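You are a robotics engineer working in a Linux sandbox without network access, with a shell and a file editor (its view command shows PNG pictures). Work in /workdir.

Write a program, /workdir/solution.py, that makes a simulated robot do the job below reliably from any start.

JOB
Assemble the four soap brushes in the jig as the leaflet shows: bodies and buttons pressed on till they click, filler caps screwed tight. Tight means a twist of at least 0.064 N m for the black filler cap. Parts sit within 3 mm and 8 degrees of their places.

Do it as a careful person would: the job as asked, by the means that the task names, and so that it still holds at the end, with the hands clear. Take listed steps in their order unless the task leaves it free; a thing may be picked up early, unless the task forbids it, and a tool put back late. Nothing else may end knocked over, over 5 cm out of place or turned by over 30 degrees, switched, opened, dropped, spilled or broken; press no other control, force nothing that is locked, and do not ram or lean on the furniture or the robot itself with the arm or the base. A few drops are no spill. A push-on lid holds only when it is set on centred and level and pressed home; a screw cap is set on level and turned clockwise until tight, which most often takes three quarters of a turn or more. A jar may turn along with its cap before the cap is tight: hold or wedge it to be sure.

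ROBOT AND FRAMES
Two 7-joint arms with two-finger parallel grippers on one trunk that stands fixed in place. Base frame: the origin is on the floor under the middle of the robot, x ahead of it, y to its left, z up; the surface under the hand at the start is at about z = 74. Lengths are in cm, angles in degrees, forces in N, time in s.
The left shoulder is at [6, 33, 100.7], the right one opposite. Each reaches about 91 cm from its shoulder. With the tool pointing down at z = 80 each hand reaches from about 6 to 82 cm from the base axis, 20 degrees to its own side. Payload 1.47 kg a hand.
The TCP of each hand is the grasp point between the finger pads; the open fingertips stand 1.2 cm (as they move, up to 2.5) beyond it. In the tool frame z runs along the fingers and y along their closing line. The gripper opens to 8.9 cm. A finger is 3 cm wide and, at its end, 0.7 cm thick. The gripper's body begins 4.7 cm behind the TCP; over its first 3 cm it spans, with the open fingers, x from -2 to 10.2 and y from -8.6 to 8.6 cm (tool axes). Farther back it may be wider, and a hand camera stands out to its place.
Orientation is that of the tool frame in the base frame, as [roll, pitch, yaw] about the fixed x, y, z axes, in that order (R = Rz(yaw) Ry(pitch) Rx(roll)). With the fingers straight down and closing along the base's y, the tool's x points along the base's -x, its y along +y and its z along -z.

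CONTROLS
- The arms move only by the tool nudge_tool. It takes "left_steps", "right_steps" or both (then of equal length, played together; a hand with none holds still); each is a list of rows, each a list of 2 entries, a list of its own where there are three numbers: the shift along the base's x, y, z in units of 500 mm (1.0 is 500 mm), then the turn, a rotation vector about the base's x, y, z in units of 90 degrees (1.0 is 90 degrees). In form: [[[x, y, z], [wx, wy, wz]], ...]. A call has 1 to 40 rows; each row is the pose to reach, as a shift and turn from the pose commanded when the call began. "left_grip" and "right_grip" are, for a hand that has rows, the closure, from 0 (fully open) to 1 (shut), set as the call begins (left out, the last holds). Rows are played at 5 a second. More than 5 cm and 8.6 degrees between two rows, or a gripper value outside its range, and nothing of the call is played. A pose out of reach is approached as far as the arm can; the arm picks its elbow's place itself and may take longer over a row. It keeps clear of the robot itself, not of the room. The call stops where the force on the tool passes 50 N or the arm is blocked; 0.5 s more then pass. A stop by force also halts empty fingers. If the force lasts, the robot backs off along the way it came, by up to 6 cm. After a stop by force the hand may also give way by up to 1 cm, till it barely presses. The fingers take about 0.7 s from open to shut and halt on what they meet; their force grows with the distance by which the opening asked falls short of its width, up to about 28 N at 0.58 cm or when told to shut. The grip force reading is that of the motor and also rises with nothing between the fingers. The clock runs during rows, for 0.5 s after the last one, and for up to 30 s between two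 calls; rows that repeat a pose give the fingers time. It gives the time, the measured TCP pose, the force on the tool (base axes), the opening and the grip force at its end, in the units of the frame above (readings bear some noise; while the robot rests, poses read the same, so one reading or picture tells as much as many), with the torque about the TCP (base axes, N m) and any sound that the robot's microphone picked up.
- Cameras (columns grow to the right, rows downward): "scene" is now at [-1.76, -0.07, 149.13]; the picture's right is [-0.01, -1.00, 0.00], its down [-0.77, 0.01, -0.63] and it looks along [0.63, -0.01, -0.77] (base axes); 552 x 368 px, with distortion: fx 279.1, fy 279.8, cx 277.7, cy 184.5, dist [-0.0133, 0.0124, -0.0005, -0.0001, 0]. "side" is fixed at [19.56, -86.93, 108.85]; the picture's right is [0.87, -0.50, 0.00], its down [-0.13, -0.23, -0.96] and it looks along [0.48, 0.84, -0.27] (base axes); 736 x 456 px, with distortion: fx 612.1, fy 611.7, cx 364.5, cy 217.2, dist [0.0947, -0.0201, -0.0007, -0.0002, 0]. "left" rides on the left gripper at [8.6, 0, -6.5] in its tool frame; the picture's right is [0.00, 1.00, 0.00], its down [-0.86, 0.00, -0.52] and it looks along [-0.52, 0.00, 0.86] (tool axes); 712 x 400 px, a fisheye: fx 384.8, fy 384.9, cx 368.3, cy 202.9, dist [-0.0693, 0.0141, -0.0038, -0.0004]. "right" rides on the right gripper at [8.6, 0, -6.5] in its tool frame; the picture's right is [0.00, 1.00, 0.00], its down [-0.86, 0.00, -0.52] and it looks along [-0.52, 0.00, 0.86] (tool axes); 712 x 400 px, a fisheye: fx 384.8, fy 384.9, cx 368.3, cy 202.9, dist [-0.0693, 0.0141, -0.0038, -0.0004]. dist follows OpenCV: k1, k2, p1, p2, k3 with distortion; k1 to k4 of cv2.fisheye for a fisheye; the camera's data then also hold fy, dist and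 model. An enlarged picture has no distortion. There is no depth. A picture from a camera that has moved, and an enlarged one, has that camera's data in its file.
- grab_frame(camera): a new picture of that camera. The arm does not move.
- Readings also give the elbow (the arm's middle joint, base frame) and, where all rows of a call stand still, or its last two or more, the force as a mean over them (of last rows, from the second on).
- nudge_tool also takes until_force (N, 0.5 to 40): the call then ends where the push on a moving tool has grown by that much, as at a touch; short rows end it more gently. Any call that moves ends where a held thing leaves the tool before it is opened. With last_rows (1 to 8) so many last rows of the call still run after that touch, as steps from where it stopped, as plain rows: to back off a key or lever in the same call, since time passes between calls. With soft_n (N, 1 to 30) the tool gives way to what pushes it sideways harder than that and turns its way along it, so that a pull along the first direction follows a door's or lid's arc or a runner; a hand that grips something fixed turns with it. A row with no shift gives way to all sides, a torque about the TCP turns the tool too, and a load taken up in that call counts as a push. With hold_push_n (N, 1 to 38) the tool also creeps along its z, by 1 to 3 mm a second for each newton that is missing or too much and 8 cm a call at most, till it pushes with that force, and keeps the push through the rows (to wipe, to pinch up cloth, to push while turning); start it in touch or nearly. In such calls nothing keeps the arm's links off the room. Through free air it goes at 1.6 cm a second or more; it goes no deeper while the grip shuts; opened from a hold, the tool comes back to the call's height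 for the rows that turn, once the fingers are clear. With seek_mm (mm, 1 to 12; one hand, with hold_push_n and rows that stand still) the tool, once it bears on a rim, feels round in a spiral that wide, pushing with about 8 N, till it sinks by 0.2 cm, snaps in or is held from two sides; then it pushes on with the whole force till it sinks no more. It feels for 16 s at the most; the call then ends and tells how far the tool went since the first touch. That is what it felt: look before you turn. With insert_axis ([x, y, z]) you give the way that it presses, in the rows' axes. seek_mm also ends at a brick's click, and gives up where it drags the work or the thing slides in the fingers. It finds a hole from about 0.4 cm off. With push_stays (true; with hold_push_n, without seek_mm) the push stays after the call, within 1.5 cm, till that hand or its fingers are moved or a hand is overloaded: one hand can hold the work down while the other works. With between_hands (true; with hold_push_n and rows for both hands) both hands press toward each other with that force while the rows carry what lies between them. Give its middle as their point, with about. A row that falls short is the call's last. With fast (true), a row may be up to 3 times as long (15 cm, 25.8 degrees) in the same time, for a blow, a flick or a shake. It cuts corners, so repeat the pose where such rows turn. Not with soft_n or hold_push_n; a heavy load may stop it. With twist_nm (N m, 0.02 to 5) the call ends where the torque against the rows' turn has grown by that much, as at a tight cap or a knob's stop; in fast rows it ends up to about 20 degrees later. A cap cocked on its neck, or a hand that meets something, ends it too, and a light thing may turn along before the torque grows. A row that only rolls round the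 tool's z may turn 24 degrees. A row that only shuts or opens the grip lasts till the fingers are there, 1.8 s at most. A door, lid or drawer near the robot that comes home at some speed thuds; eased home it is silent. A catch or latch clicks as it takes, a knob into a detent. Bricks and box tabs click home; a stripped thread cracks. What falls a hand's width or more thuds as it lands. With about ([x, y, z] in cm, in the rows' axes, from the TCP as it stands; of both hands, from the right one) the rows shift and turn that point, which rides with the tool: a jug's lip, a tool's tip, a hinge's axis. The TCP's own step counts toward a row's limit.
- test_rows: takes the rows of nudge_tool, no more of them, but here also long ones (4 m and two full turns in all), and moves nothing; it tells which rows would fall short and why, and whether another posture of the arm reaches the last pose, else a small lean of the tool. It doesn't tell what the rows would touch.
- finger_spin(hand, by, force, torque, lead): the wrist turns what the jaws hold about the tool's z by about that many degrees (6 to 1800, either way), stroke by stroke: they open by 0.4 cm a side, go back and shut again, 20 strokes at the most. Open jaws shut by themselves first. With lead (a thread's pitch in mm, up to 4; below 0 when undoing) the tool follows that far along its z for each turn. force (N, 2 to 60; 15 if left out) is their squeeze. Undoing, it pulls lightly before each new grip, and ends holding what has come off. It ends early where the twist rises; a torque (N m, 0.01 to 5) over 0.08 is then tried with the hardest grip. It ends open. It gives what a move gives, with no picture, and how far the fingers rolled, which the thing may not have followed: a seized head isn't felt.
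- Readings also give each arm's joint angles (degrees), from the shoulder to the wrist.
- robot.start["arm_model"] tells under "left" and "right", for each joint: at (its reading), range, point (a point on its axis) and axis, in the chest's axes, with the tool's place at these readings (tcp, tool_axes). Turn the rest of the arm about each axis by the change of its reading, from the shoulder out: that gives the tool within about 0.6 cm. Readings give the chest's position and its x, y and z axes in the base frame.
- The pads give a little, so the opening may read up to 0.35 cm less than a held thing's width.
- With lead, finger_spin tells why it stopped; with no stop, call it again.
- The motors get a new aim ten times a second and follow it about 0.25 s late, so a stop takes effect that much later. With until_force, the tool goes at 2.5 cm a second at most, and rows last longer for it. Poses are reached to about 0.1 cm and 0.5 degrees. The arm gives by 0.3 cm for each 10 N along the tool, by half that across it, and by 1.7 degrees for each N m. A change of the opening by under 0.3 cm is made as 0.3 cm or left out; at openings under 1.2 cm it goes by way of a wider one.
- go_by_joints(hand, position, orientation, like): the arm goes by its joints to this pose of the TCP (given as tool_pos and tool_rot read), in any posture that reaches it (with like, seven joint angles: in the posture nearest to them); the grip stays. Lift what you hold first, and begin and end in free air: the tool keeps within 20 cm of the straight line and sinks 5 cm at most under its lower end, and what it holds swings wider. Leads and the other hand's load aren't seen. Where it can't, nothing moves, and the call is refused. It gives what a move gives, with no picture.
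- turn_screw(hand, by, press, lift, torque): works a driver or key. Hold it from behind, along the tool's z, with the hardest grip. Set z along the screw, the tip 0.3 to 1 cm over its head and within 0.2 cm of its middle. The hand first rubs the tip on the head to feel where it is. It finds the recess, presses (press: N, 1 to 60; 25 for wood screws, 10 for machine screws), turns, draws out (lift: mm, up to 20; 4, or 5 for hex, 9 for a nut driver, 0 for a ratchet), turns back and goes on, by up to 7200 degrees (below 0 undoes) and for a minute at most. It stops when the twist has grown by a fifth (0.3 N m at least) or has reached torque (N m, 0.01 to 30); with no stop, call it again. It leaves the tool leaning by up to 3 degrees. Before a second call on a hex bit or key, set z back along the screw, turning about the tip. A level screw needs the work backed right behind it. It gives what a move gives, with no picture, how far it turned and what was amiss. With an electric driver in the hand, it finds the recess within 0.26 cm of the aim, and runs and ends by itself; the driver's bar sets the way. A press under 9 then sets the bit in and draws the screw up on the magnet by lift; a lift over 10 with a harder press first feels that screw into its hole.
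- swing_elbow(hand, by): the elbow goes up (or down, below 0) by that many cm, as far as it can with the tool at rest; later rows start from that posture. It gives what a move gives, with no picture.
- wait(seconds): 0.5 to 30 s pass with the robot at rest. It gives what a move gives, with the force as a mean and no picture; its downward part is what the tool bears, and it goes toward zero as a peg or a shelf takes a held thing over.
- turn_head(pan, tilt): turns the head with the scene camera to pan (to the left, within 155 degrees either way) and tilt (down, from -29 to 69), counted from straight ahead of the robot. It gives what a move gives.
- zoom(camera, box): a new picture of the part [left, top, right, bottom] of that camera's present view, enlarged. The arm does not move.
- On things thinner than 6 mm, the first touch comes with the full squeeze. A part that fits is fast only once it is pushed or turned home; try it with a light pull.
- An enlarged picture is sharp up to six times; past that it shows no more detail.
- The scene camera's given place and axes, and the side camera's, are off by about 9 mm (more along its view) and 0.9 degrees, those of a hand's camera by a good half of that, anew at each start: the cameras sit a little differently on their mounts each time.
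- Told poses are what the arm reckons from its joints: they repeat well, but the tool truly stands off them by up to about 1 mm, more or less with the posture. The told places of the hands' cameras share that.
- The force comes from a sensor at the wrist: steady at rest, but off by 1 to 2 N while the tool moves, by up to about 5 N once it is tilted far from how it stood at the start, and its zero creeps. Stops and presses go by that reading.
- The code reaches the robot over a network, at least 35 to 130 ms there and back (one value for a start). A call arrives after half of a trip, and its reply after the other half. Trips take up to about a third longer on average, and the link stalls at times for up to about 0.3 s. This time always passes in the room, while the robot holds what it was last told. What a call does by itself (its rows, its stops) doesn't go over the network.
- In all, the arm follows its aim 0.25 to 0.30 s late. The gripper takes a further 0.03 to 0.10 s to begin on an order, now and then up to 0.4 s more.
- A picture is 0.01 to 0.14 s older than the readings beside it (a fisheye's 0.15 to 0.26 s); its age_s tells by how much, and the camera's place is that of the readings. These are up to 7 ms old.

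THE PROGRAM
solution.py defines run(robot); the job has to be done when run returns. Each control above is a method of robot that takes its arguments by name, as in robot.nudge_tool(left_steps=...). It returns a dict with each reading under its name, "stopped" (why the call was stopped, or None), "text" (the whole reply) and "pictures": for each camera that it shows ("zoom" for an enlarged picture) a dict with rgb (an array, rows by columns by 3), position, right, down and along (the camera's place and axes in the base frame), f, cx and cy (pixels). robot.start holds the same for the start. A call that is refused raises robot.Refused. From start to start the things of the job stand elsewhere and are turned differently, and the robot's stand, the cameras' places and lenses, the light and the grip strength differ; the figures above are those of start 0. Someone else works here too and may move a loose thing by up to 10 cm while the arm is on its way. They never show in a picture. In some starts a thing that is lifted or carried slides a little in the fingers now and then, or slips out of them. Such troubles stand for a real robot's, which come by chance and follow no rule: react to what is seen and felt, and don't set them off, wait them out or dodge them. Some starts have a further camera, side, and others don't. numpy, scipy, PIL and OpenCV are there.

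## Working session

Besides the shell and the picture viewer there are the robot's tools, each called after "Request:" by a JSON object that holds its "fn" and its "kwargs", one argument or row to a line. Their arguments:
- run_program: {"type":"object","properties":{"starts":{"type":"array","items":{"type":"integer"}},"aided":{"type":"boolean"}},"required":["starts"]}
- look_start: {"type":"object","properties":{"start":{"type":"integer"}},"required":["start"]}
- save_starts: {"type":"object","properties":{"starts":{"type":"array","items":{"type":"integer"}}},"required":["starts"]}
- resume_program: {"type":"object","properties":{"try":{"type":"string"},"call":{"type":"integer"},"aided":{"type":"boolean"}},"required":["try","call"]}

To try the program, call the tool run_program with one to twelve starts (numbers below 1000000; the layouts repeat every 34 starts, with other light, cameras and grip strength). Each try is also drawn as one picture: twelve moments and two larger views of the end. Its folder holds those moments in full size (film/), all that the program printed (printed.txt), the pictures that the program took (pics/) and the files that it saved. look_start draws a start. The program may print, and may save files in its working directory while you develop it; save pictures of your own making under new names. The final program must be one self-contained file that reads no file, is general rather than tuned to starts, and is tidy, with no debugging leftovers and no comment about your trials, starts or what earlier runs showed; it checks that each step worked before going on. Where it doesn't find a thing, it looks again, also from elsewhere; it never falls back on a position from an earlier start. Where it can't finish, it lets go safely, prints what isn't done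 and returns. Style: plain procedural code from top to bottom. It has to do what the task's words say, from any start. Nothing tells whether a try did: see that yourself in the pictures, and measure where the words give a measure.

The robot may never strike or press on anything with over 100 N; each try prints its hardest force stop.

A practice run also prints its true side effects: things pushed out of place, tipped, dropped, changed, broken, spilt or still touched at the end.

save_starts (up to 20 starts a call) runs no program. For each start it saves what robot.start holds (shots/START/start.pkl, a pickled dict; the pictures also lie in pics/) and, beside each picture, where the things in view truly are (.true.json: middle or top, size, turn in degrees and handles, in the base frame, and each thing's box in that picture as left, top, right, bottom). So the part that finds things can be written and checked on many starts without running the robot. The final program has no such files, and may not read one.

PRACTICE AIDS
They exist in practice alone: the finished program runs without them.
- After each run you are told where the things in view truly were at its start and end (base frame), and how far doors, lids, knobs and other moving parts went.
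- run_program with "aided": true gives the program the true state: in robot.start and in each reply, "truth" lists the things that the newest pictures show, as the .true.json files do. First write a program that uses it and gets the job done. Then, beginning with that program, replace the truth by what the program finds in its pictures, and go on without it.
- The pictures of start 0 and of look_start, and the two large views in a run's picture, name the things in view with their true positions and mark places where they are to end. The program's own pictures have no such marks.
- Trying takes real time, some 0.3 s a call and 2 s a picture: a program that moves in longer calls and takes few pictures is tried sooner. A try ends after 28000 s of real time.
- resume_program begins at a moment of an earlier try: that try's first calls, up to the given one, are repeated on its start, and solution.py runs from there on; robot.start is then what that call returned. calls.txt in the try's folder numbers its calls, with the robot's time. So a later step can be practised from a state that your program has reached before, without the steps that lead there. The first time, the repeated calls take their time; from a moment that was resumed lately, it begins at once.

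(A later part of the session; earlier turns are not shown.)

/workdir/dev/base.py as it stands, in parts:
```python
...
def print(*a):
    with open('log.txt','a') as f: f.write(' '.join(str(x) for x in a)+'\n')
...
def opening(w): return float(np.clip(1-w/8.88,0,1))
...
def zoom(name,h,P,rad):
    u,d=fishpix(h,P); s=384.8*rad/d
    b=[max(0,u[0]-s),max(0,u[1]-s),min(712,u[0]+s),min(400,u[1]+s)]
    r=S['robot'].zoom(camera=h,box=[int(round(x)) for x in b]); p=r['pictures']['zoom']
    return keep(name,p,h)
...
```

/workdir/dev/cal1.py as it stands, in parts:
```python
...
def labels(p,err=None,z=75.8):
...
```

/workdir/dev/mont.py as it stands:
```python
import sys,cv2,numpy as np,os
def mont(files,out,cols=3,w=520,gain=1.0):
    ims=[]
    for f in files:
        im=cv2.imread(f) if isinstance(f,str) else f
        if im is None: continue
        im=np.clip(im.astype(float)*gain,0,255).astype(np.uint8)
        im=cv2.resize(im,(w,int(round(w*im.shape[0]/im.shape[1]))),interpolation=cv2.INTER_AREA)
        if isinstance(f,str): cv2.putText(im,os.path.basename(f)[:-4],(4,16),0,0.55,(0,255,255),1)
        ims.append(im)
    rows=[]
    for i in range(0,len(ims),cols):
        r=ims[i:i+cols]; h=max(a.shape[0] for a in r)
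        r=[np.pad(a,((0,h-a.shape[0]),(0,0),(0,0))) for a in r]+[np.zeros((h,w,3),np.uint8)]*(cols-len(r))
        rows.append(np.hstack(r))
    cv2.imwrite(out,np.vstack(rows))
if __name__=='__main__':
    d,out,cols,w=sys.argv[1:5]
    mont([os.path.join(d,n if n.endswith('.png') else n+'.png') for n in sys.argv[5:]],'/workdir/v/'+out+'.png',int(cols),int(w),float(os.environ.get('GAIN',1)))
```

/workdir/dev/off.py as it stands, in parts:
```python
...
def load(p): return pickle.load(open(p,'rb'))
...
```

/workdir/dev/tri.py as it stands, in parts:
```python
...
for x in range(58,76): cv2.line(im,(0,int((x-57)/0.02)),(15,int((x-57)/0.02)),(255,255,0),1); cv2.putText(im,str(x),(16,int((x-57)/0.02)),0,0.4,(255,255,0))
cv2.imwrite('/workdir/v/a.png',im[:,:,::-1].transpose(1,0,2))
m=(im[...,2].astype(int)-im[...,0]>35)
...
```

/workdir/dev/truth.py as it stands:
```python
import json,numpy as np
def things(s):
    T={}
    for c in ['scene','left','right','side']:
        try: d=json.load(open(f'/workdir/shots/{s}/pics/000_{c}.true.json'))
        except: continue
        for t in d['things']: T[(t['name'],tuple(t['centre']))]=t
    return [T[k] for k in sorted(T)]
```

```bash
mkdir -p /workdir/src; cd /workdir; cat > src/10_core.py <<'EOF'
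"""Assembles four soap brushes in their jig, in the order of the leaflet.

Lengths are in cm, angles in degrees, forces in N. A pose is a 4 x 4 matrix. The jig's frame has
its origin on the plate in the middle of the row of pockets, with x toward the cradles. A part's
frame has its origin in the middle of its underside (a body's: under its bore), with z upward.
"""
import cv2
import numpy as np
from scipy import ndimage
from scipy.optimize import least_squares
from scipy.spatial.transform import Rotation

HANDS = ("left", "right")
SHOULDER = {"left": np.array([6.0, 33.0, 100.7]), "right": np.array([6.0, -33.0, 100.7])}
FULL_OPENING = 8.88
UP = np.array([0.0, 0.0, 1.0])
HUES = {"green": 122.0, "blue": 211.0, "pink": 341.0, "yellow": 49.0, "orange": 17.0}
BRUSH_COLOURS = ("green", "blue", "pink", "yellow")

TABLE_Z = 74.0
PLATE_HEIGHT = 2.1
MAT_HEIGHT = 0.9
STATION_Y = (9.9, 3.3, -3.3, -9.9)
LABEL_X = -3.72
NECK_X = 11.2

state = {}


# ---------------------------------------------------------------- geometry

def turn(axis, angle):
    """Rotation matrix about a named base axis or about a vector."""
    if isinstance(axis, str):
        axis = np.eye(3)["xyz".index(axis)]
    return Rotation.from_rotvec(np.asarray(axis, float) * angle, degrees=True).as_matrix()


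def pose_of(position=(0, 0, 0), rotation=np.eye(3)):
    pose = np.eye(4)
    pose[:3, :3], pose[:3, 3] = rotation, position
    return pose


def shifted(pose, shift):
    return pose_of(pose[:3, 3] + shift, pose[:3, :3])


def inverse(pose):
    return np.linalg.inv(pose)


def carried(pose, points):
    """Points given in a frame, expressed outside it. Takes one pose or a stack of them."""
    points = np.asarray(points, float)
    origin = pose[..., :3, 3] if points.ndim == 1 else pose[..., None, :3, 3]
    return points @ np.swapaxes(pose[..., :3, :3], -1, -2) + origin


def unit(vectors):
    return vectors / np.maximum(np.linalg.norm(vectors, axis=-1, keepdims=True), 1e-9)


def wrap(angle):
    return (angle + 180.0) % 360.0 - 180.0


def heading(vectors):
    return np.degrees(np.arctan2(vectors[..., 1], vectors[..., 0]))


def angle_between(first, second):
    return np.degrees(np.arccos(np.clip(np.sum(first * second, axis=-1), -1.0, 1.0)))


def rotation_vector(rotation):
    return Rotation.from_matrix(rotation).as_rotvec(degrees=True)


def tool_rotation(yaw, tilt=0.0):
    """Fingers down with the camera on the side that yaw points to; tilt swings them that way."""
    return turn("z", yaw) @ turn("y", -tilt) @ np.diag([1.0, -1.0, -1.0])


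def fingertip(width):
    """How far the fingertips stand beyond the TCP at an opening."""
    return np.interp(width, [0, 1.2, 2.2, 3.2, 4, 5, 7, FULL_OPENING],
                     [2.46, 2.53, 2.53, 2.5, 2.44, 2.27, 1.89, 1.24])


CAMERA_MOUNT = pose_of([8.62, 0.0, -6.45], turn("y", -31.2) @ turn("z", 90))


# ---------------------------------------------------------------- moving the arms

def command(name, **arguments):
    state["reply"] = getattr(state["robot"], name)(**arguments)
    return state["reply"]


def reading(hand, name):
    return np.array(state["reply"][hand + "_" + name], float)


def tool_pose(hand):
    rotation = Rotation.from_euler("xyz", reading(hand, "tool_rot"), degrees=True)
    return pose_of(reading(hand, "tool_pos"), rotation.as_matrix())


def rows_for(poses, base):
    return [[((pose[:3, 3] - base[:3, 3]) / 50).tolist(),
             (rotation_vector(pose[:3, :3] @ base[:3, :3].T) / 90).tolist()] for pose in poses]


def play(hand, poses, width=None, loaded=False, **options):
    """Plays poses as rows and keeps track of the commanded pose. Returns why it stopped, if so."""
    if width is not None:
        options[hand + "_grip"] = float(np.clip(1 - width / FULL_OPENING, 0, 1))
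    options[hand + "_steps"] = rows_for(poses, state["aim"][hand])
    reply = command("nudge_tool", **options)
    state["clicked"] |= "heard: snap" in reply["text"]
    state["dropped"] |= "left the tool" in (reply["stopped"] or "")
    error = tool_pose(hand)[:3, 3] - poses[-1][:3, 3]
    if reply["stopped"] or (not loaded and np.linalg.norm(error) > 0.5):
        state["aim"][hand], state["trust"][hand] = tool_pose(hand), 1
        return reply["stopped"] or "fell short"
    state["aim"][hand] = poses[-1]
    if not loaded:
        state["trust"][hand] = min(state["trust"][hand] + 1, 4)
        twist = rotation_vector(tool_pose(hand)[:3, :3] @ poses[-1][:3, :3].T)
        share = 1 / state["trust"][hand]
        state["aim"][hand] = pose_of(poses[-1][:3, 3] + share * error,
                                     turn(twist, share / 2) @ poses[-1][:3, :3])
    return None


def lean_and_yaw(pose):
    """Splits the tool's orientation into a lean (a level rotation vector) and a yaw."""
    axis = np.cross(-UP, pose[:3, 2])
    lean = unit(axis) * angle_between(-UP, pose[:3, 2])
    return lean, heading(turn(lean, -1) @ pose[:3, 0])


def between(hand, start, end, step=4.0, wrist=0.0):
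    """Rows from start to end. The yaw goes the way round that keeps the last joint in range."""
    (lean0, yaw0), (lean1, yaw1) = lean_and_yaw(start), lean_and_yaw(end)
    bearing0, bearing1 = (heading(pose[:3, 3] - SHOULDER[hand]) for pose in (start, end))
    yaw0 = bearing0 + wrist + wrap(yaw0 - bearing0 - wrist)
    yaw1 = bearing1 + wrap(yaw1 - bearing1)
    if abs(wrap(yaw1 - yaw0)) < 20:
        yaw1 = yaw0 + wrap(yaw1 - yaw0)
    way = end[:3, 3] - start[:3, 3]
    count = int(max(np.linalg.norm(way) / step,
                    np.hypot(np.linalg.norm(lean1 - lean0), yaw1 - yaw0) / 7.5)) + 1
    return [pose_of(start[:3, 3] + way * share,
                    turn(lean0 + (lean1 - lean0) * share, 1)
                    @ tool_rotation(yaw0 + (yaw1 - yaw0) * share))
            for share in np.arange(1, count + 1) / count]


def move(hand, *waypoints, width=None, settle=0, step=4.0):
    """Goes through free air by straight legs. Returns why it stopped, if it did."""
    wrist = reading(hand, "joint angles")[6] * (1 if hand == "left" else -1)
    poses, start = [], state["aim"][hand]
    for waypoint in waypoints:
        leg = between(hand, start, waypoint, step, wrist if abs(wrist) > 120 else 0.0)
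        if len(leg) > 2:
            leg = (between(hand, start, leg[0], step / 2, wrist) + leg[1:-1]
                   + between(hand, leg[-2], waypoint, step / 2.5))
        poses += leg
        start = waypoint
    poses += [start] * settle
    while poses:
        turns = [np.linalg.norm(row[1]) for row in rows_for(poses[:40], state["aim"][hand])]
        count = next((index for index, size in enumerate(turns) if size > 1.8), len(turns))
        stopped = play(hand, poses[:count], width)
        if stopped:
            return stopped
        poses = poses[count:]
    return None


def set_width(hand, width):
    return play(hand, [state["aim"][hand]], width, loaded=True)
EOF
cat > src/20_camera.py <<'EOF'


# ---------------------------------------------------------------- cameras

def view_of(camera, picture):
    """A picture with its camera's corrected pose and with its colour cast taken out."""
    axes = np.array([picture["right"], picture["down"], picture["along"]], float).T
    told = pose_of(picture["position"], Rotation.from_matrix(axes).as_matrix())
    return {"camera": camera, "told": told, "pose": told @ state["mount_error"][camera],
            "tool": told @ inverse(CAMERA_MOUNT),
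            "image": picture["rgb"].astype(np.float32) * state["white"][camera],
            "focal": np.array([picture["f"], picture.get("fy", picture["f"])]),
            "middle": np.array([picture["cx"], picture["cy"]]),
            "model": picture.get("model"), "dist": picture.get("dist")}


def project(view, points):
    local = (np.asarray(points, float) - view["pose"][:3, 3]) @ view["pose"][:3, :3]
    flat = local[..., :2] / np.maximum(local[..., 2:], 1e-3)
    radius = np.maximum(np.linalg.norm(flat, axis=-1, keepdims=True), 1e-9)
    if view["model"] == "fisheye":
        angle = np.arctan(radius)
        flat = flat * angle / radius * np.polyval([*view["dist"][::-1], 1.0], angle ** 2)
    elif view["model"]:
        flat = flat * np.polyval([view["dist"][1], view["dist"][0], 1.0], radius ** 2)
    return flat * view["focal"] + view["middle"]


def in_picture(view, pixels, margin=2):
    size = np.array(view["image"].shape[1::-1])
    return np.all((pixels > margin) & (pixels < size - 1 - margin), axis=-1)


def sample(image, pixels, border=cv2.BORDER_REPLICATE):
    """Reads an image at a two-dimensional array of pixels."""
    pixels = np.clip(pixels, -5000, 5000).astype(np.float32)
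    return cv2.remap(image, pixels[..., 0], pixels[..., 1], cv2.INTER_LINEAR, borderMode=border)


def take(camera, points=None):
    """A new picture; with points, enlarged on them. A hand's picture is retaken until it is still."""
    robot = state["robot"]
    for _ in range(4):
        lens = dict(state["lens"][camera])
        if camera in HANDS:
            before = tool_pose(camera)
            lens["pose"] = before @ CAMERA_MOUNT @ state["mount_error"][camera]
        if points is None:
            view = view_of(camera, robot.grab_frame(camera=camera)["pictures"][camera])
            state["lens"][camera] = view
        else:
            pixels, size = project(lens, points), np.array(lens["image"].shape[1::-1])
            low = np.clip(pixels.min(0), 0, size - 40)
            high = np.clip(pixels.max(0), low + 40, size)
            box = [int(value) for value in (*low, *high)]
            view = view_of(camera, robot.zoom(camera=camera, box=box)["pictures"]["zoom"])
        if camera not in HANDS or np.linalg.norm(view["tool"][:3, 3] - before[:3, 3]) < 0.07:
            break
        command("wait", seconds=0.5)
    return view


def around(point, radius):
    return point + radius * np.vstack([np.eye(3), -np.eye(3)])


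def floor_grid(frame, xs, ys, height, cell):
    """A level grid of points in a frame; rows run along its x, columns along its y."""
    x, y = np.meshgrid(np.arange(*xs, cell), np.arange(*ys, cell), indexing="ij")
    return carried(frame, np.stack([x, y, np.full_like(x, height)], -1).reshape(-1, 3)).reshape(*x.shape, 3)


def from_above(view, grid):
    return sample(view["image"], project(view, grid), cv2.BORDER_CONSTANT)


def blur(image, sigma):
    return cv2.GaussianBlur(image.astype(np.float32), (0, 0), sigma)


def ramp(values, low, high):
    return np.clip((values - low) / (high - low), 0, 1)


def hue_and_saturation(image):
    hsv = cv2.cvtColor(np.maximum(image, 1).astype(np.float32), cv2.COLOR_RGB2HSV)
    return hsv[..., 0], hsv[..., 1] * hsv[..., 2] / (hsv[..., 2] + 8)


def colour_mask(image, colour):
    """How much each pixel looks like the plastic of that colour, from 0 to 1."""
    hue, saturation = hue_and_saturation(image)
    spread, least = {"green": (45, 0.14), "blue": (28, 0.30), "pink": (22, 0.24),
                     "yellow": (13, 0.42), "orange": (16, 0.58)}[colour]
    return (ramp(np.abs(wrap(hue - HUES[colour])), spread + 4, spread - 4)
            * ramp(saturation, least - 0.05, least + 0.05))


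# ---------------------------------------------------------------- finding the jig

def label_points(jig):
    return carried(jig, [[LABEL_X, y, 0.05] for y in STATION_Y])


def tint_of(image):
    return image / (image.sum(-1, keepdims=True) + 40)


def search_jig(views):
    """Finds the row of four coloured labels. Returns how clear it is and the jig's rough pose."""
    cell, best = 0.2, (0.0, None)
    for yaw in range(-30, 31, 3):
        frame = pose_of([60, 0, TABLE_Z + PLATE_HEIGHT], turn("z", yaw))
        grid = floor_grid(frame, (-35, 35), (-55, 55), 0, cell)
        for view in views:
            image = cv2.blur(from_above(view, grid), (11, 3))
            tint, seen = tint_of(image), image.sum(-1) > 60
            label = np.full(seen.shape, np.inf)
            for shift in ((0, 16), (0, -16), (8, 0), (-8, 0)):
                contrast = np.linalg.norm(tint - np.roll(tint, shift, (0, 1)), axis=-1)
                label = np.minimum(label, contrast * seen * np.roll(seen, shift, (0, 1)))
            row = np.min([np.roll(label, -round(y / cell), 1) for y in STATION_Y], axis=0)
            if row.max() > best[0]:
                middle = grid[np.unravel_index(row.argmax(), row.shape)]
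                best = (row.max(), pose_of(middle, frame[:3, :3]) @ pose_of([-LABEL_X, 0, 0]))
    return best


def find_labels(view, jig, slack):
    """The pixel and the colour of each label that is wholly seen within slack of its place."""
    cell, found = 0.04, {}
    for index, y in enumerate(STATION_Y):
        grid = floor_grid(jig, (LABEL_X - 1 - slack, LABEL_X + 1 + slack), (y - 3.2, y + 3.2), 0.05, cell)
        image = blur(from_above(view, grid), 1.5)
        for colour in BRUSH_COLOURS:
            hue, saturation = hue_and_saturation(image)
            strength = saturation * (np.abs(wrap(hue - HUES[colour])) < (15 if colour == "yellow" else 28))
            strength *= image.max(-1) > 0.5 * np.percentile(image.max(-1), 80)
            level = np.sort(strength, axis=None)[-int(1.2 / cell ** 2)]
            count, _, boxes, middles = cv2.connectedComponentsWithStats(np.uint8(strength > 0.62 * level))
            for box, middle in zip(boxes[1:count] * cell, middles[1:count]):
                whole = 2.4 < box[2] < 3.3 and 0.6 < box[3] < 1.6 and box[4] * cell > 0.7 * box[2] * box[3]
                if whole and level > found.get(index, (0.12,))[0]:
                    point = sample(grid.astype(np.float32), middle[None, None])[0, 0]
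                    found[index] = (level, project(view, point), colour)
    return {index: label[1:] for index, label in found.items()}


def mount_pose(error):
    return pose_of(error[:3], turn(error[3:6], 1))


def fit_mount(views, labels, jig, jig_is_known):
    """Fits a camera's mounting error, and the jig's pose unless it is known, to the labels' pixels."""
    def jig_pose(values):
        return pose_of(jig[:3, 3] + values[6:9], turn("z", values[9]) @ jig[:3, :3])

    def misfit(values):
        points, gaps = label_points(jig_pose(values)), []
        for view, found in zip(views, labels):
            pixels = project(dict(view, pose=view["told"] @ mount_pose(values)), points)
            gaps += [pixels[index] - pixel for index, (pixel, _) in found.items()]
        spread = [0.5] * 6 + ([0.001] * 4 if jig_is_known else [5, 5, 0.04, 5])
        return np.concatenate(gaps + [0.5 * values / spread])

    result = least_squares(misfit, np.zeros(10), loss="soft_l1")
    return mount_pose(result.x), jig_pose(result.x), np.median(np.abs(result.fun[:-10]))


def balance_white(view, jig):
    """Takes the jig's bare plate, between the pockets and the cradles, for neutral grey."""
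    plate = from_above(view, floor_grid(jig, (4.5, 7.5), (-12, 12), 0, 0.2)).reshape(-1, 3)
    mat = from_above(view, floor_grid(jig, (-2, 14), (-17, -15), MAT_HEIGHT - PLATE_HEIGHT, 0.2)).reshape(-1, 3)
    state["samples"] = (np.median(plate, 0), np.median(mat, 0))
EOF
cat > /tmp/o.py <<'EOF'
import sys,pickle,time; sys.path.insert(0,'/workdir/dev')
from truth import things
exec(open('/workdir/src/10_core.py').read()+open('/workdir/src/20_camera.py').read())
C=('left','right','scene')
state.update(mount_error={c:np.eye(4) for c in C},white={c:np.ones(3,np.float32) for c in C})
for s in (1,2,3,4,8,18):
    b=[t for t in things(s) if t['name']=='blue brush body'][0]['centre']; dx,dy=b[0]-66.3,b[1]-18.7
    L=lambda c,n: view_of(c,pickle.load(open(f'/workdir/runs/009_start{s}/{n}.pkl','rb')))
    t=time.time(); sc,j=search_jig([L('scene','sz0'),L('scene','sz1')])
    sc2,j2=search_jig([L('scene','scene')])
    print(s,round(sc,3),np.round(j[:3,3]-[dx,dy,0],2),heading(j[:3,0]),round(sc2,3),np.round(j2[:3,3]-[dx,dy,0],2),time.time()-t)
    J=pose_of([61+dx,-.45+dy,76.1])
    for c,n,jj in (('scene','sz0',j),('right','sv_right2',J),('left','sv_left2',J),('left','sv_left0',J)):
        v=L(c,n); balance_white(v,jj); print('   ',n,{k:x[1] for k,x in find_labels(v,jj,1).items()},[np.round(a) for a in state['samples']],np.round(state['samples'][1]/state['samples'][1].mean(),2))
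EOF
python3 /tmp/o.py
```

```text
1 0.164 [68.32 -0.6  76.1 ] 0.0 0.126 [68.72  0.   76.1 ] 1.9036304950714111
    sz0 {} [array([57., 64., 75.], dtype=float32), array([0., 0., 0.], dtype=float32)] [nan nan nan]
    sv_right2 {0: 'green', 1: 'blue', 2: 'pink', 3: 'yellow'} [array([ 93., 100., 115.], dtype=float32), array([ 90., 101., 118.], dtype=float32)] [0.87 0.98 1.15]
    sv_left2 {0: 'green', 1: 'blue', 2: 'pink', 3: 'yellow'} [array([122., 120., 126.], dtype=float32), array([100., 105., 117.], dtype=float32)] [0.93 0.98 1.09]
    sv_left0 {0: 'green', 1: 'blue', 2: 'pink', 3: 'yellow'} [array([ 97.,  97., 104.], dtype=float32), array([0., 0., 0.], dtype=float32)] [nan nan nan]
2 0.142 [76.12 -0.8  76.1 ] 0.0 0.138 [76.32 -0.6  76.1 ] 1.8184874057769775
    sz0 {} [array([85., 72., 59.], dtype=float32), array([0., 0., 0.], dtype=float32)] [nan nan nan]
    sv_right2 {0: 'green', 1: 'blue', 2: 'pink', 3: 'yellow'} [array([104., 110., 116.], dtype=float32), array([121., 132., 139.], dtype=float32)] [0.93 1.01 1.06]
    sv_left2 {0: 'green', 1: 'blue', 2: 'pink', 3: 'blue'} [array([124., 127., 135.], dtype=float32), array([104., 113., 122.], dtype=float32)] [0.92 1.   1.08]
    sv_left0 {0: 'green', 1: 'blue', 2: 'pink', 3: 'yellow'} [array([106., 111., 120.], dtype=float32), array([0., 0., 0.], dtype=float32)] [nan nan nan]
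3 0.173 [71.52  0.4  76.1 ] 0.0 0.114 [81.12  0.2  76.1 ] 1.746969223022461
    sz0 {} [array([41., 42., 41.], dtype=float32), array([135., 139., 137.], dtype=float32)] [0.98 1.02 1.  ]
    sv_right2 {0: 'green', 1: 'blue', 2: 'pink', 3: 'yellow'} [array([129., 136., 139.], dtype=float32), array([136., 145., 147.], dtype=float32)] [0.95 1.02 1.03]
    sv_left2 {0: 'green', 1: 'blue', 2: 'pink', 3: 'yellow'} [array([133., 139., 141.], dtype=float32), array([136., 144., 145.], dtype=float32)] [0.96 1.02 1.03]
    sv_left0 {0: 'green', 1: 'blue', 2: 'pink', 3: 'yellow'} [array([150., 155., 156.], dtype=float32), array([129., 137., 138.], dtype=float32)] [0.96 1.02 1.03]
4 0.164 [67.52 -1.2  76.1 ] 0.0 0.121 [76.32 -1.   76.1 ] 1.7517199516296387
    sz0 {} [array([79., 79., 80.], dtype=float32), array([106., 110., 112.], dtype=float32)] [0.97 1.01 1.02]
    sv_right2 {0: 'green', 1: 'blue', 3: 'yellow'} [array([115., 116., 117.], dtype=float32), array([103., 110., 113.], dtype=float32)] [0.95 1.01 1.04]
    sv_left2 {1: 'blue', 2: 'pink', 3: 'yellow'} [array([71., 71., 73.], dtype=float32), array([74., 78., 80.], dtype=float32)] [0.96 1.   1.04]
    sv_left0 {0: 'green', 1: 'blue', 3: 'yellow'} [array([ 97.,  98., 100.], dtype=float32), array([77., 81., 84.], dtype=float32)] [0.96 1.   1.04]
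8 0.068 [63.52 -0.2  76.1 ] 0.0 0.137 [70.52 -0.4  76.1 ] 1.7380330562591553
    sz0 {0: 'green', 1: 'blue', 2: 'pink', 3: 'yellow'} [array([190., 203., 216.], dtype=float32), array([0., 0., 0.], dtype=float32)] [nan nan nan]
    sv_right2 {1: 'blue', 2: 'pink', 3: 'yellow'} [array([93., 92., 93.], dtype=float32), array([116., 124., 134.], dtype=float32)] [0.93 1.   1.07]
    sv_left2 {0: 'green', 2: 'pink'} [array([90., 95., 99.], dtype=float32), array([ 86.,  98., 108.], dtype=float32)] [0.88 1.01 1.11]
    sv_left0 {2: 'blue', 3: 'yellow'} [array([126., 136., 145.], dtype=float32), array([ 89., 101., 112.], dtype=float32)] [0.88 1.01 1.11]
18 0.131 [68.12 -0.4  76.1 ] 0.0 0.121 [76.92  0.6  76.1 ] 1.785078763961792
    sz0 {} [array([68., 70., 70.], dtype=float32), array([121., 129., 128.], dtype=float32)] [0.96 1.02 1.01]
    sv_right2 {0: 'green', 1: 'blue', 3: 'yellow'} [array([105., 106., 106.], dtype=float32), array([ 98., 101., 101.], dtype=float32)] [0.98 1.01 1.01]
    sv_left2 {1: 'blue', 2: 'pink', 3: 'yellow'} [array([115., 120., 123.], dtype=float32), array([123., 132., 134.], dtype=float32)] [0.95 1.02 1.03]
    sv_left0 {0: 'green', 1: 'blue', 3: 'yellow'} [array([198., 203., 205.], dtype=float32), array([122., 130., 134.], dtype=float32)] [0.95 1.01 1.04]/tmp/o.py:14: RuntimeWarning: invalid value encountered in divide
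  v=L(c,n); balance_white(v,jj); print('   ',n,{k:x[1] for k,x in find_labels(v,jj,1).items()},[np.round(a) for a in state['samples']],np.round(state['samples'][1]/state['samples'][1].mean(),2))
```

```bash
cd /workdir; python3 - <<'EOF'
s=open('src/20_camera.py').read()
i=s.index('def tint_of'); j=s.index('def mount_pose')
s=s[:i]+'''def tint_of(image):
    """Colour without brightness; a colour cast only adds a constant to it."""
    logs = np.log(image + 12)
    return logs - logs.mean(-1, keepdims=True)


def label_tints():
    """The direction in which each label's colour differs from grey, one column a colour."""
    hsv = np.float32([[[HUES[colour], 0.5, 200] for colour in BRUSH_COLOURS]])
    return unit(tint_of(cv2.cvtColor(hsv, cv2.COLOR_HSV2RGB)[0])).T


def search_jig(view):
    """Finds the row of four coloured labels. Returns how clear it is and the jig's rough pose."""
    cell, best = 0.2, (0.0, None)
    for yaw in range(-30, 31, 3):
        frame = pose_of([60, 0, TABLE_Z + PLATE_HEIGHT], turn("z", yaw))
        grid = floor_grid(frame, (-35, 35), (-50, 50), 0, cell)
        tint = tint_of(cv2.blur(from_above(view, grid), (11, 3))) @ label_tints()
        beside = [np.roll(tint, shift, (0, 1)) for shift in ((0, 16), (0, -16), (8, 0), (-8, 0))]
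        label = tint - np.max(beside, axis=0)
        stations = np.array([np.roll(label, -round(y / cell), 1) for y in STATION_Y])
        row = np.minimum(stations.max(-1).min(0), stations.max(0).min(-1))
        if row.max() > best[0]:
            middle = grid[np.unravel_index(row.argmax(), row.shape)]
            best = (row.max(), pose_of(middle, frame[:3, :3]) @ pose_of([-LABEL_X, 0, 0]))
    return best


def find_labels(view, jig, slack):
    """The pixel and the colour of each label that is wholly seen within slack of its place."""
    cell, found = 0.04, {}
    for index, y in enumerate(STATION_Y):
        eye = carried(inverse(jig), view["pose"][:3, 3])
        grid = floor_grid(jig, (LABEL_X - 1 - slack, LABEL_X + 1 + slack), (y - 3.2, y + 3.2), 0.05, cell)
        if eye[0] - LABEL_X > 0.36 * eye[2] or not in_picture(view, project(view, grid[40:-40, 30:-30])).all():
            continue
        image = blur(from_above(view, grid), 1.5)
        image -= 0
        shade = image / np.maximum(image.mean(-1, keepdims=True), 0.6 * np.percentile(image, 75))
        shade -= shade.mean(-1, keepdims=True)
        strengths = (shade - np.median(shade, axis=(0, 1))) @ label_tints()
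        for colour, strength in zip(BRUSH_COLOURS, np.moveaxis(strengths, -1, 0)):
            level = np.sort(strength, axis=None)[-int(1.2 / cell ** 2)]
            count, _, boxes, middles = cv2.connectedComponentsWithStats(np.uint8(strength > 0.55 * level))
            for box, middle in zip(boxes[1:count] * cell, middles[1:count]):
                whole = 2.5 < box[2] < 3.3 and 0.7 < box[3] < 1.6 and box[4] * cell > 0.7 * box[2] * box[3]
                if whole and level > found.get(index, (0.1,))[0]:
                    point = sample(grid.astype(np.float32), middle[None, None])[0, 0]
                    found[index] = (level, project(view, point), colour)
    return {index: label[1:] for index, label in found.items()}


'''.replace("        image -= 0\n","")+s[j:]
i=s.index('def balance_white')
s=s[:i]+'''def balance_white(camera, views, jig):
    """Sets a camera's colour gains so that the mat beside the jig shows its own faint blue."""
    colours = []
    for view in views:
        grid = floor_grid(jig, (-6, 16), (-41, 41), MAT_HEIGHT - PLATE_HEIGHT, 0.5)
        beside = np.abs(carried(inverse(jig), grid.reshape(-1, 3))[:, 1]) > 16
        image = from_above(view, grid).reshape(-1, 3)
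        colours.append(image[beside & (image.min(-1) > 50)])
    tint = np.median(tint_of(np.concatenate(colours)), axis=0)
    state["white"][camera] *= np.float32([0.955, 1.01, 1.035] / np.exp(1.1 * tint))
'''
open('src/20_camera.py','w').write(s)
EOF
cat > /tmp/o.py <<'EOF'
import sys,pickle,time; sys.path.insert(0,'/workdir/dev')
from truth import things
exec(open('/workdir/src/10_core.py').read()+open('/workdir/src/20_camera.py').read())
C=('left','right','scene')
state.update(mount_error={c:np.eye(4) for c in C},white={c:np.ones(3,np.float32) for c in C})
for s in (1,2,3,4,8,18):
    b=[t for t in things(s) if t['name']=='blue brush body'][0]['centre']; dx,dy=b[0]-66.3,b[1]-18.7
    state['white']={c:np.ones(3,np.float32) for c in C}
    L=lambda c,n: view_of(c,pickle.load(open(f'/workdir/runs/009_start{s}/{n}.pkl','rb')))
    t=time.time(); sc,j=search_jig(L('scene','sz0'))
    sc2,j2=search_jig(L('scene','scene'))
    print(s,round(sc,3),np.round(j[:3,3]-[dx,dy,0],2),heading(j[:3,0]),round(sc2,3),np.round(j2[:3,3]-[dx,dy,0],2),time.time()-t)
    J=pose_of([61+dx,-.45+dy,76.1])
    for c,n,jj in (('scene','sz0',j2),('right','sv_right2',J),('left','sv_left2',J),('left','sv_left0',J)):
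        v=L(c,n); balance_white(c,[v],jj); print('   ',n,{k:x[1] for k,x in find_labels(v,jj,1).items()},np.round(state['white'][c],2))
EOF
python3 /tmp/o.py
```

```text
1 0.169 [61.92 -0.6  76.1 ] 0.0 0.068 [62.12 -0.4  76.1 ] 2.0890653133392334
    sz0 {0: 'green', 1: 'blue', 2: 'pink'} [1.08 1.01 0.92]
    sv_right2 {0: 'green', 1: 'blue', 2: 'pink', 3: 'yellow'} [1.09 1.02 0.9 ]
    sv_left2 {} [1.02 1.03 0.95]
    sv_left0 {0: 'green', 1: 'blue', 2: 'pink'} [1.02 1.03 0.96]
2 0.164 [61.52 -0.4  76.1 ] 0.0 0.062 [61.52 -0.2  76.1 ] 2.07043719291687
    sz0 {0: 'green', 1: 'blue', 2: 'pink'} [0.99 0.99 1.03]
    sv_right2 {0: 'green', 1: 'blue', 2: 'pink', 3: 'yellow'} [1.03 0.99 0.97]
    sv_left2 {} [1.03 1.   0.97]
    sv_left0 {0: 'green', 1: 'blue', 2: 'pink', 3: 'yellow'} [1.03 1.   0.97]
3 0.162 [64.92  0.6  76.1 ] 0.0 0.057 [64.92  0.8  76.1 ] 2.0185909271240234
    sz0 {0: 'green', 1: 'blue', 2: 'pink', 3: 'yellow'} [0.97 0.99 1.05]
    sv_right2 {0: 'green', 1: 'blue', 2: 'pink', 3: 'yellow'} [1.   0.99 1.01]
    sv_left2 {0: 'green', 1: 'blue', 2: 'pink', 3: 'yellow'} [0.99 0.99 1.01]
    sv_left0 {0: 'green', 1: 'blue', 2: 'pink', 3: 'yellow'} [1.   0.99 1.01]
4 0.157 [60.92 -1.   76.1 ] 0.0 0.055 [60.92 -0.8  76.1 ] 2.025000810623169
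    sz0 {0: 'green', 1: 'blue', 2: 'pink', 3: 'yellow'} [0.98 1.   1.02]
    sv_right2 {} [1. 1. 1.]
    sv_left2 {} [0.99 1.01 1.01]
    sv_left0 {} [0.99 1.   1.01]
8 0.164 [63.52 -0.2  76.1 ] 0.0 0.097 [63.72 -0.2  76.1 ] 2.022372245788574
    sz0 {0: 'green', 1: 'blue', 2: 'pink', 3: 'yellow'} [1.02 1.   0.98]
    sv_right2 {} [1.02 1.01 0.97]
    sv_left2 {} [1.08 1.   0.93]
    sv_left0 {} [1.08 0.99 0.94]
18 0.165 [61.92 -0.4  76.1 ] 0.0 0.086 [61.92 -0.2  76.1 ] 2.033306837081909
    sz0 {0: 'green', 1: 'blue', 2: 'pink', 3: 'yellow'} [0.99 0.99 1.03]
    sv_right2 {} [0.97 1.   1.03]
    sv_left2 {} [1.01 0.99 1.  ]
    sv_left0 {} [1.01 0.99 1.  ]
```

```bash
cd /workdir; cat > /tmp/o.py <<'EOF'
import sys,pickle,time; sys.path.insert(0,'/workdir/dev')
from mont import mont
exec(open('/workdir/src/10_core.py').read()+open('/workdir/src/20_camera.py').read())
C=('left','right','scene')
state.update(mount_error={c:np.eye(4) for c in C},white={c:np.ones(3,np.float32) for c in C})
J=pose_of([60.97,-.43,76.1])
import glob
ims=[]
for h,c in (('l','left'),('r','right')):
    V=[view_of(c,pickle.load(open(f'/workdir/runs/005_start0/cal_{h}{k}.pkl','rb'))) for k in range(10)]
    Lb=[find_labels(v,J,1) for v in V]; print([len(l) for l in Lb])
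    E,Jh,r=fit_mount(V,Lb,J,False); print(np.round(E[:3,3],3),np.round(rotation_vector(E[:3,:3]),3),np.round(Jh[:3,3],3),heading(Jh[:3,0]),r)
    state['mount_error'][c]=E
    for v in V: v['pose']=v['told']@E
    for z,k in ((0,0),(-1.2,0)):
        k=int(np.argmax([v['pose'][2,3] for v in V]))
        xs,ys=(-10,20),((-45,15) if h=='r' else (-15,45))
        if z==0: ys=(-18,18); 
        cell=.06 if z else .036
        im=np.clip(from_above(V[k],floor_grid(Jh,xs,ys,z,cell))*1.2,0,255).astype(np.uint8)[::-1,::-1,::-1].copy()
        for x in range(xs[0],xs[1],2): r=int((xs[1]-x)/cell); cv2.line(im,(0,r),(1000,r),(0,255,255) if x%10==0 else (0,120,120),1); cv2.putText(im,str(x),(2,r),0,.4,(0,255,255))
        for y in range(ys[0],ys[1],2): r=int((ys[1]-y)/cell); cv2.line(im,(r,0),(r,14),(0,255,255),1); cv2.putText(im,str(y),(r-8,26),0,.35,(0,255,255))
        ims.append(im)
mont([ims[0],ims[2],ims[1],ims[3]],'/workdir/v/a.png',2,1000)
EOF
python3 /tmp/o.py
```

```text
[0, 4, 0, 4, 4, 4, 4, 4, 4, 0]
[0.187 0.381 0.508] [-0.537  0.229  0.599] [61.04  -0.574 76.022] -0.08177490739117312 0.14549774184499142
[0, 4, 0, 4, 4, 4, 4, 4, 4, 0]
[ 0.493 -0.062 -0.052] [-0.103 -0.583 -0.47 ] [60.984 -0.406 76.079] 0.10679529223120723 0.10809024097724773
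```

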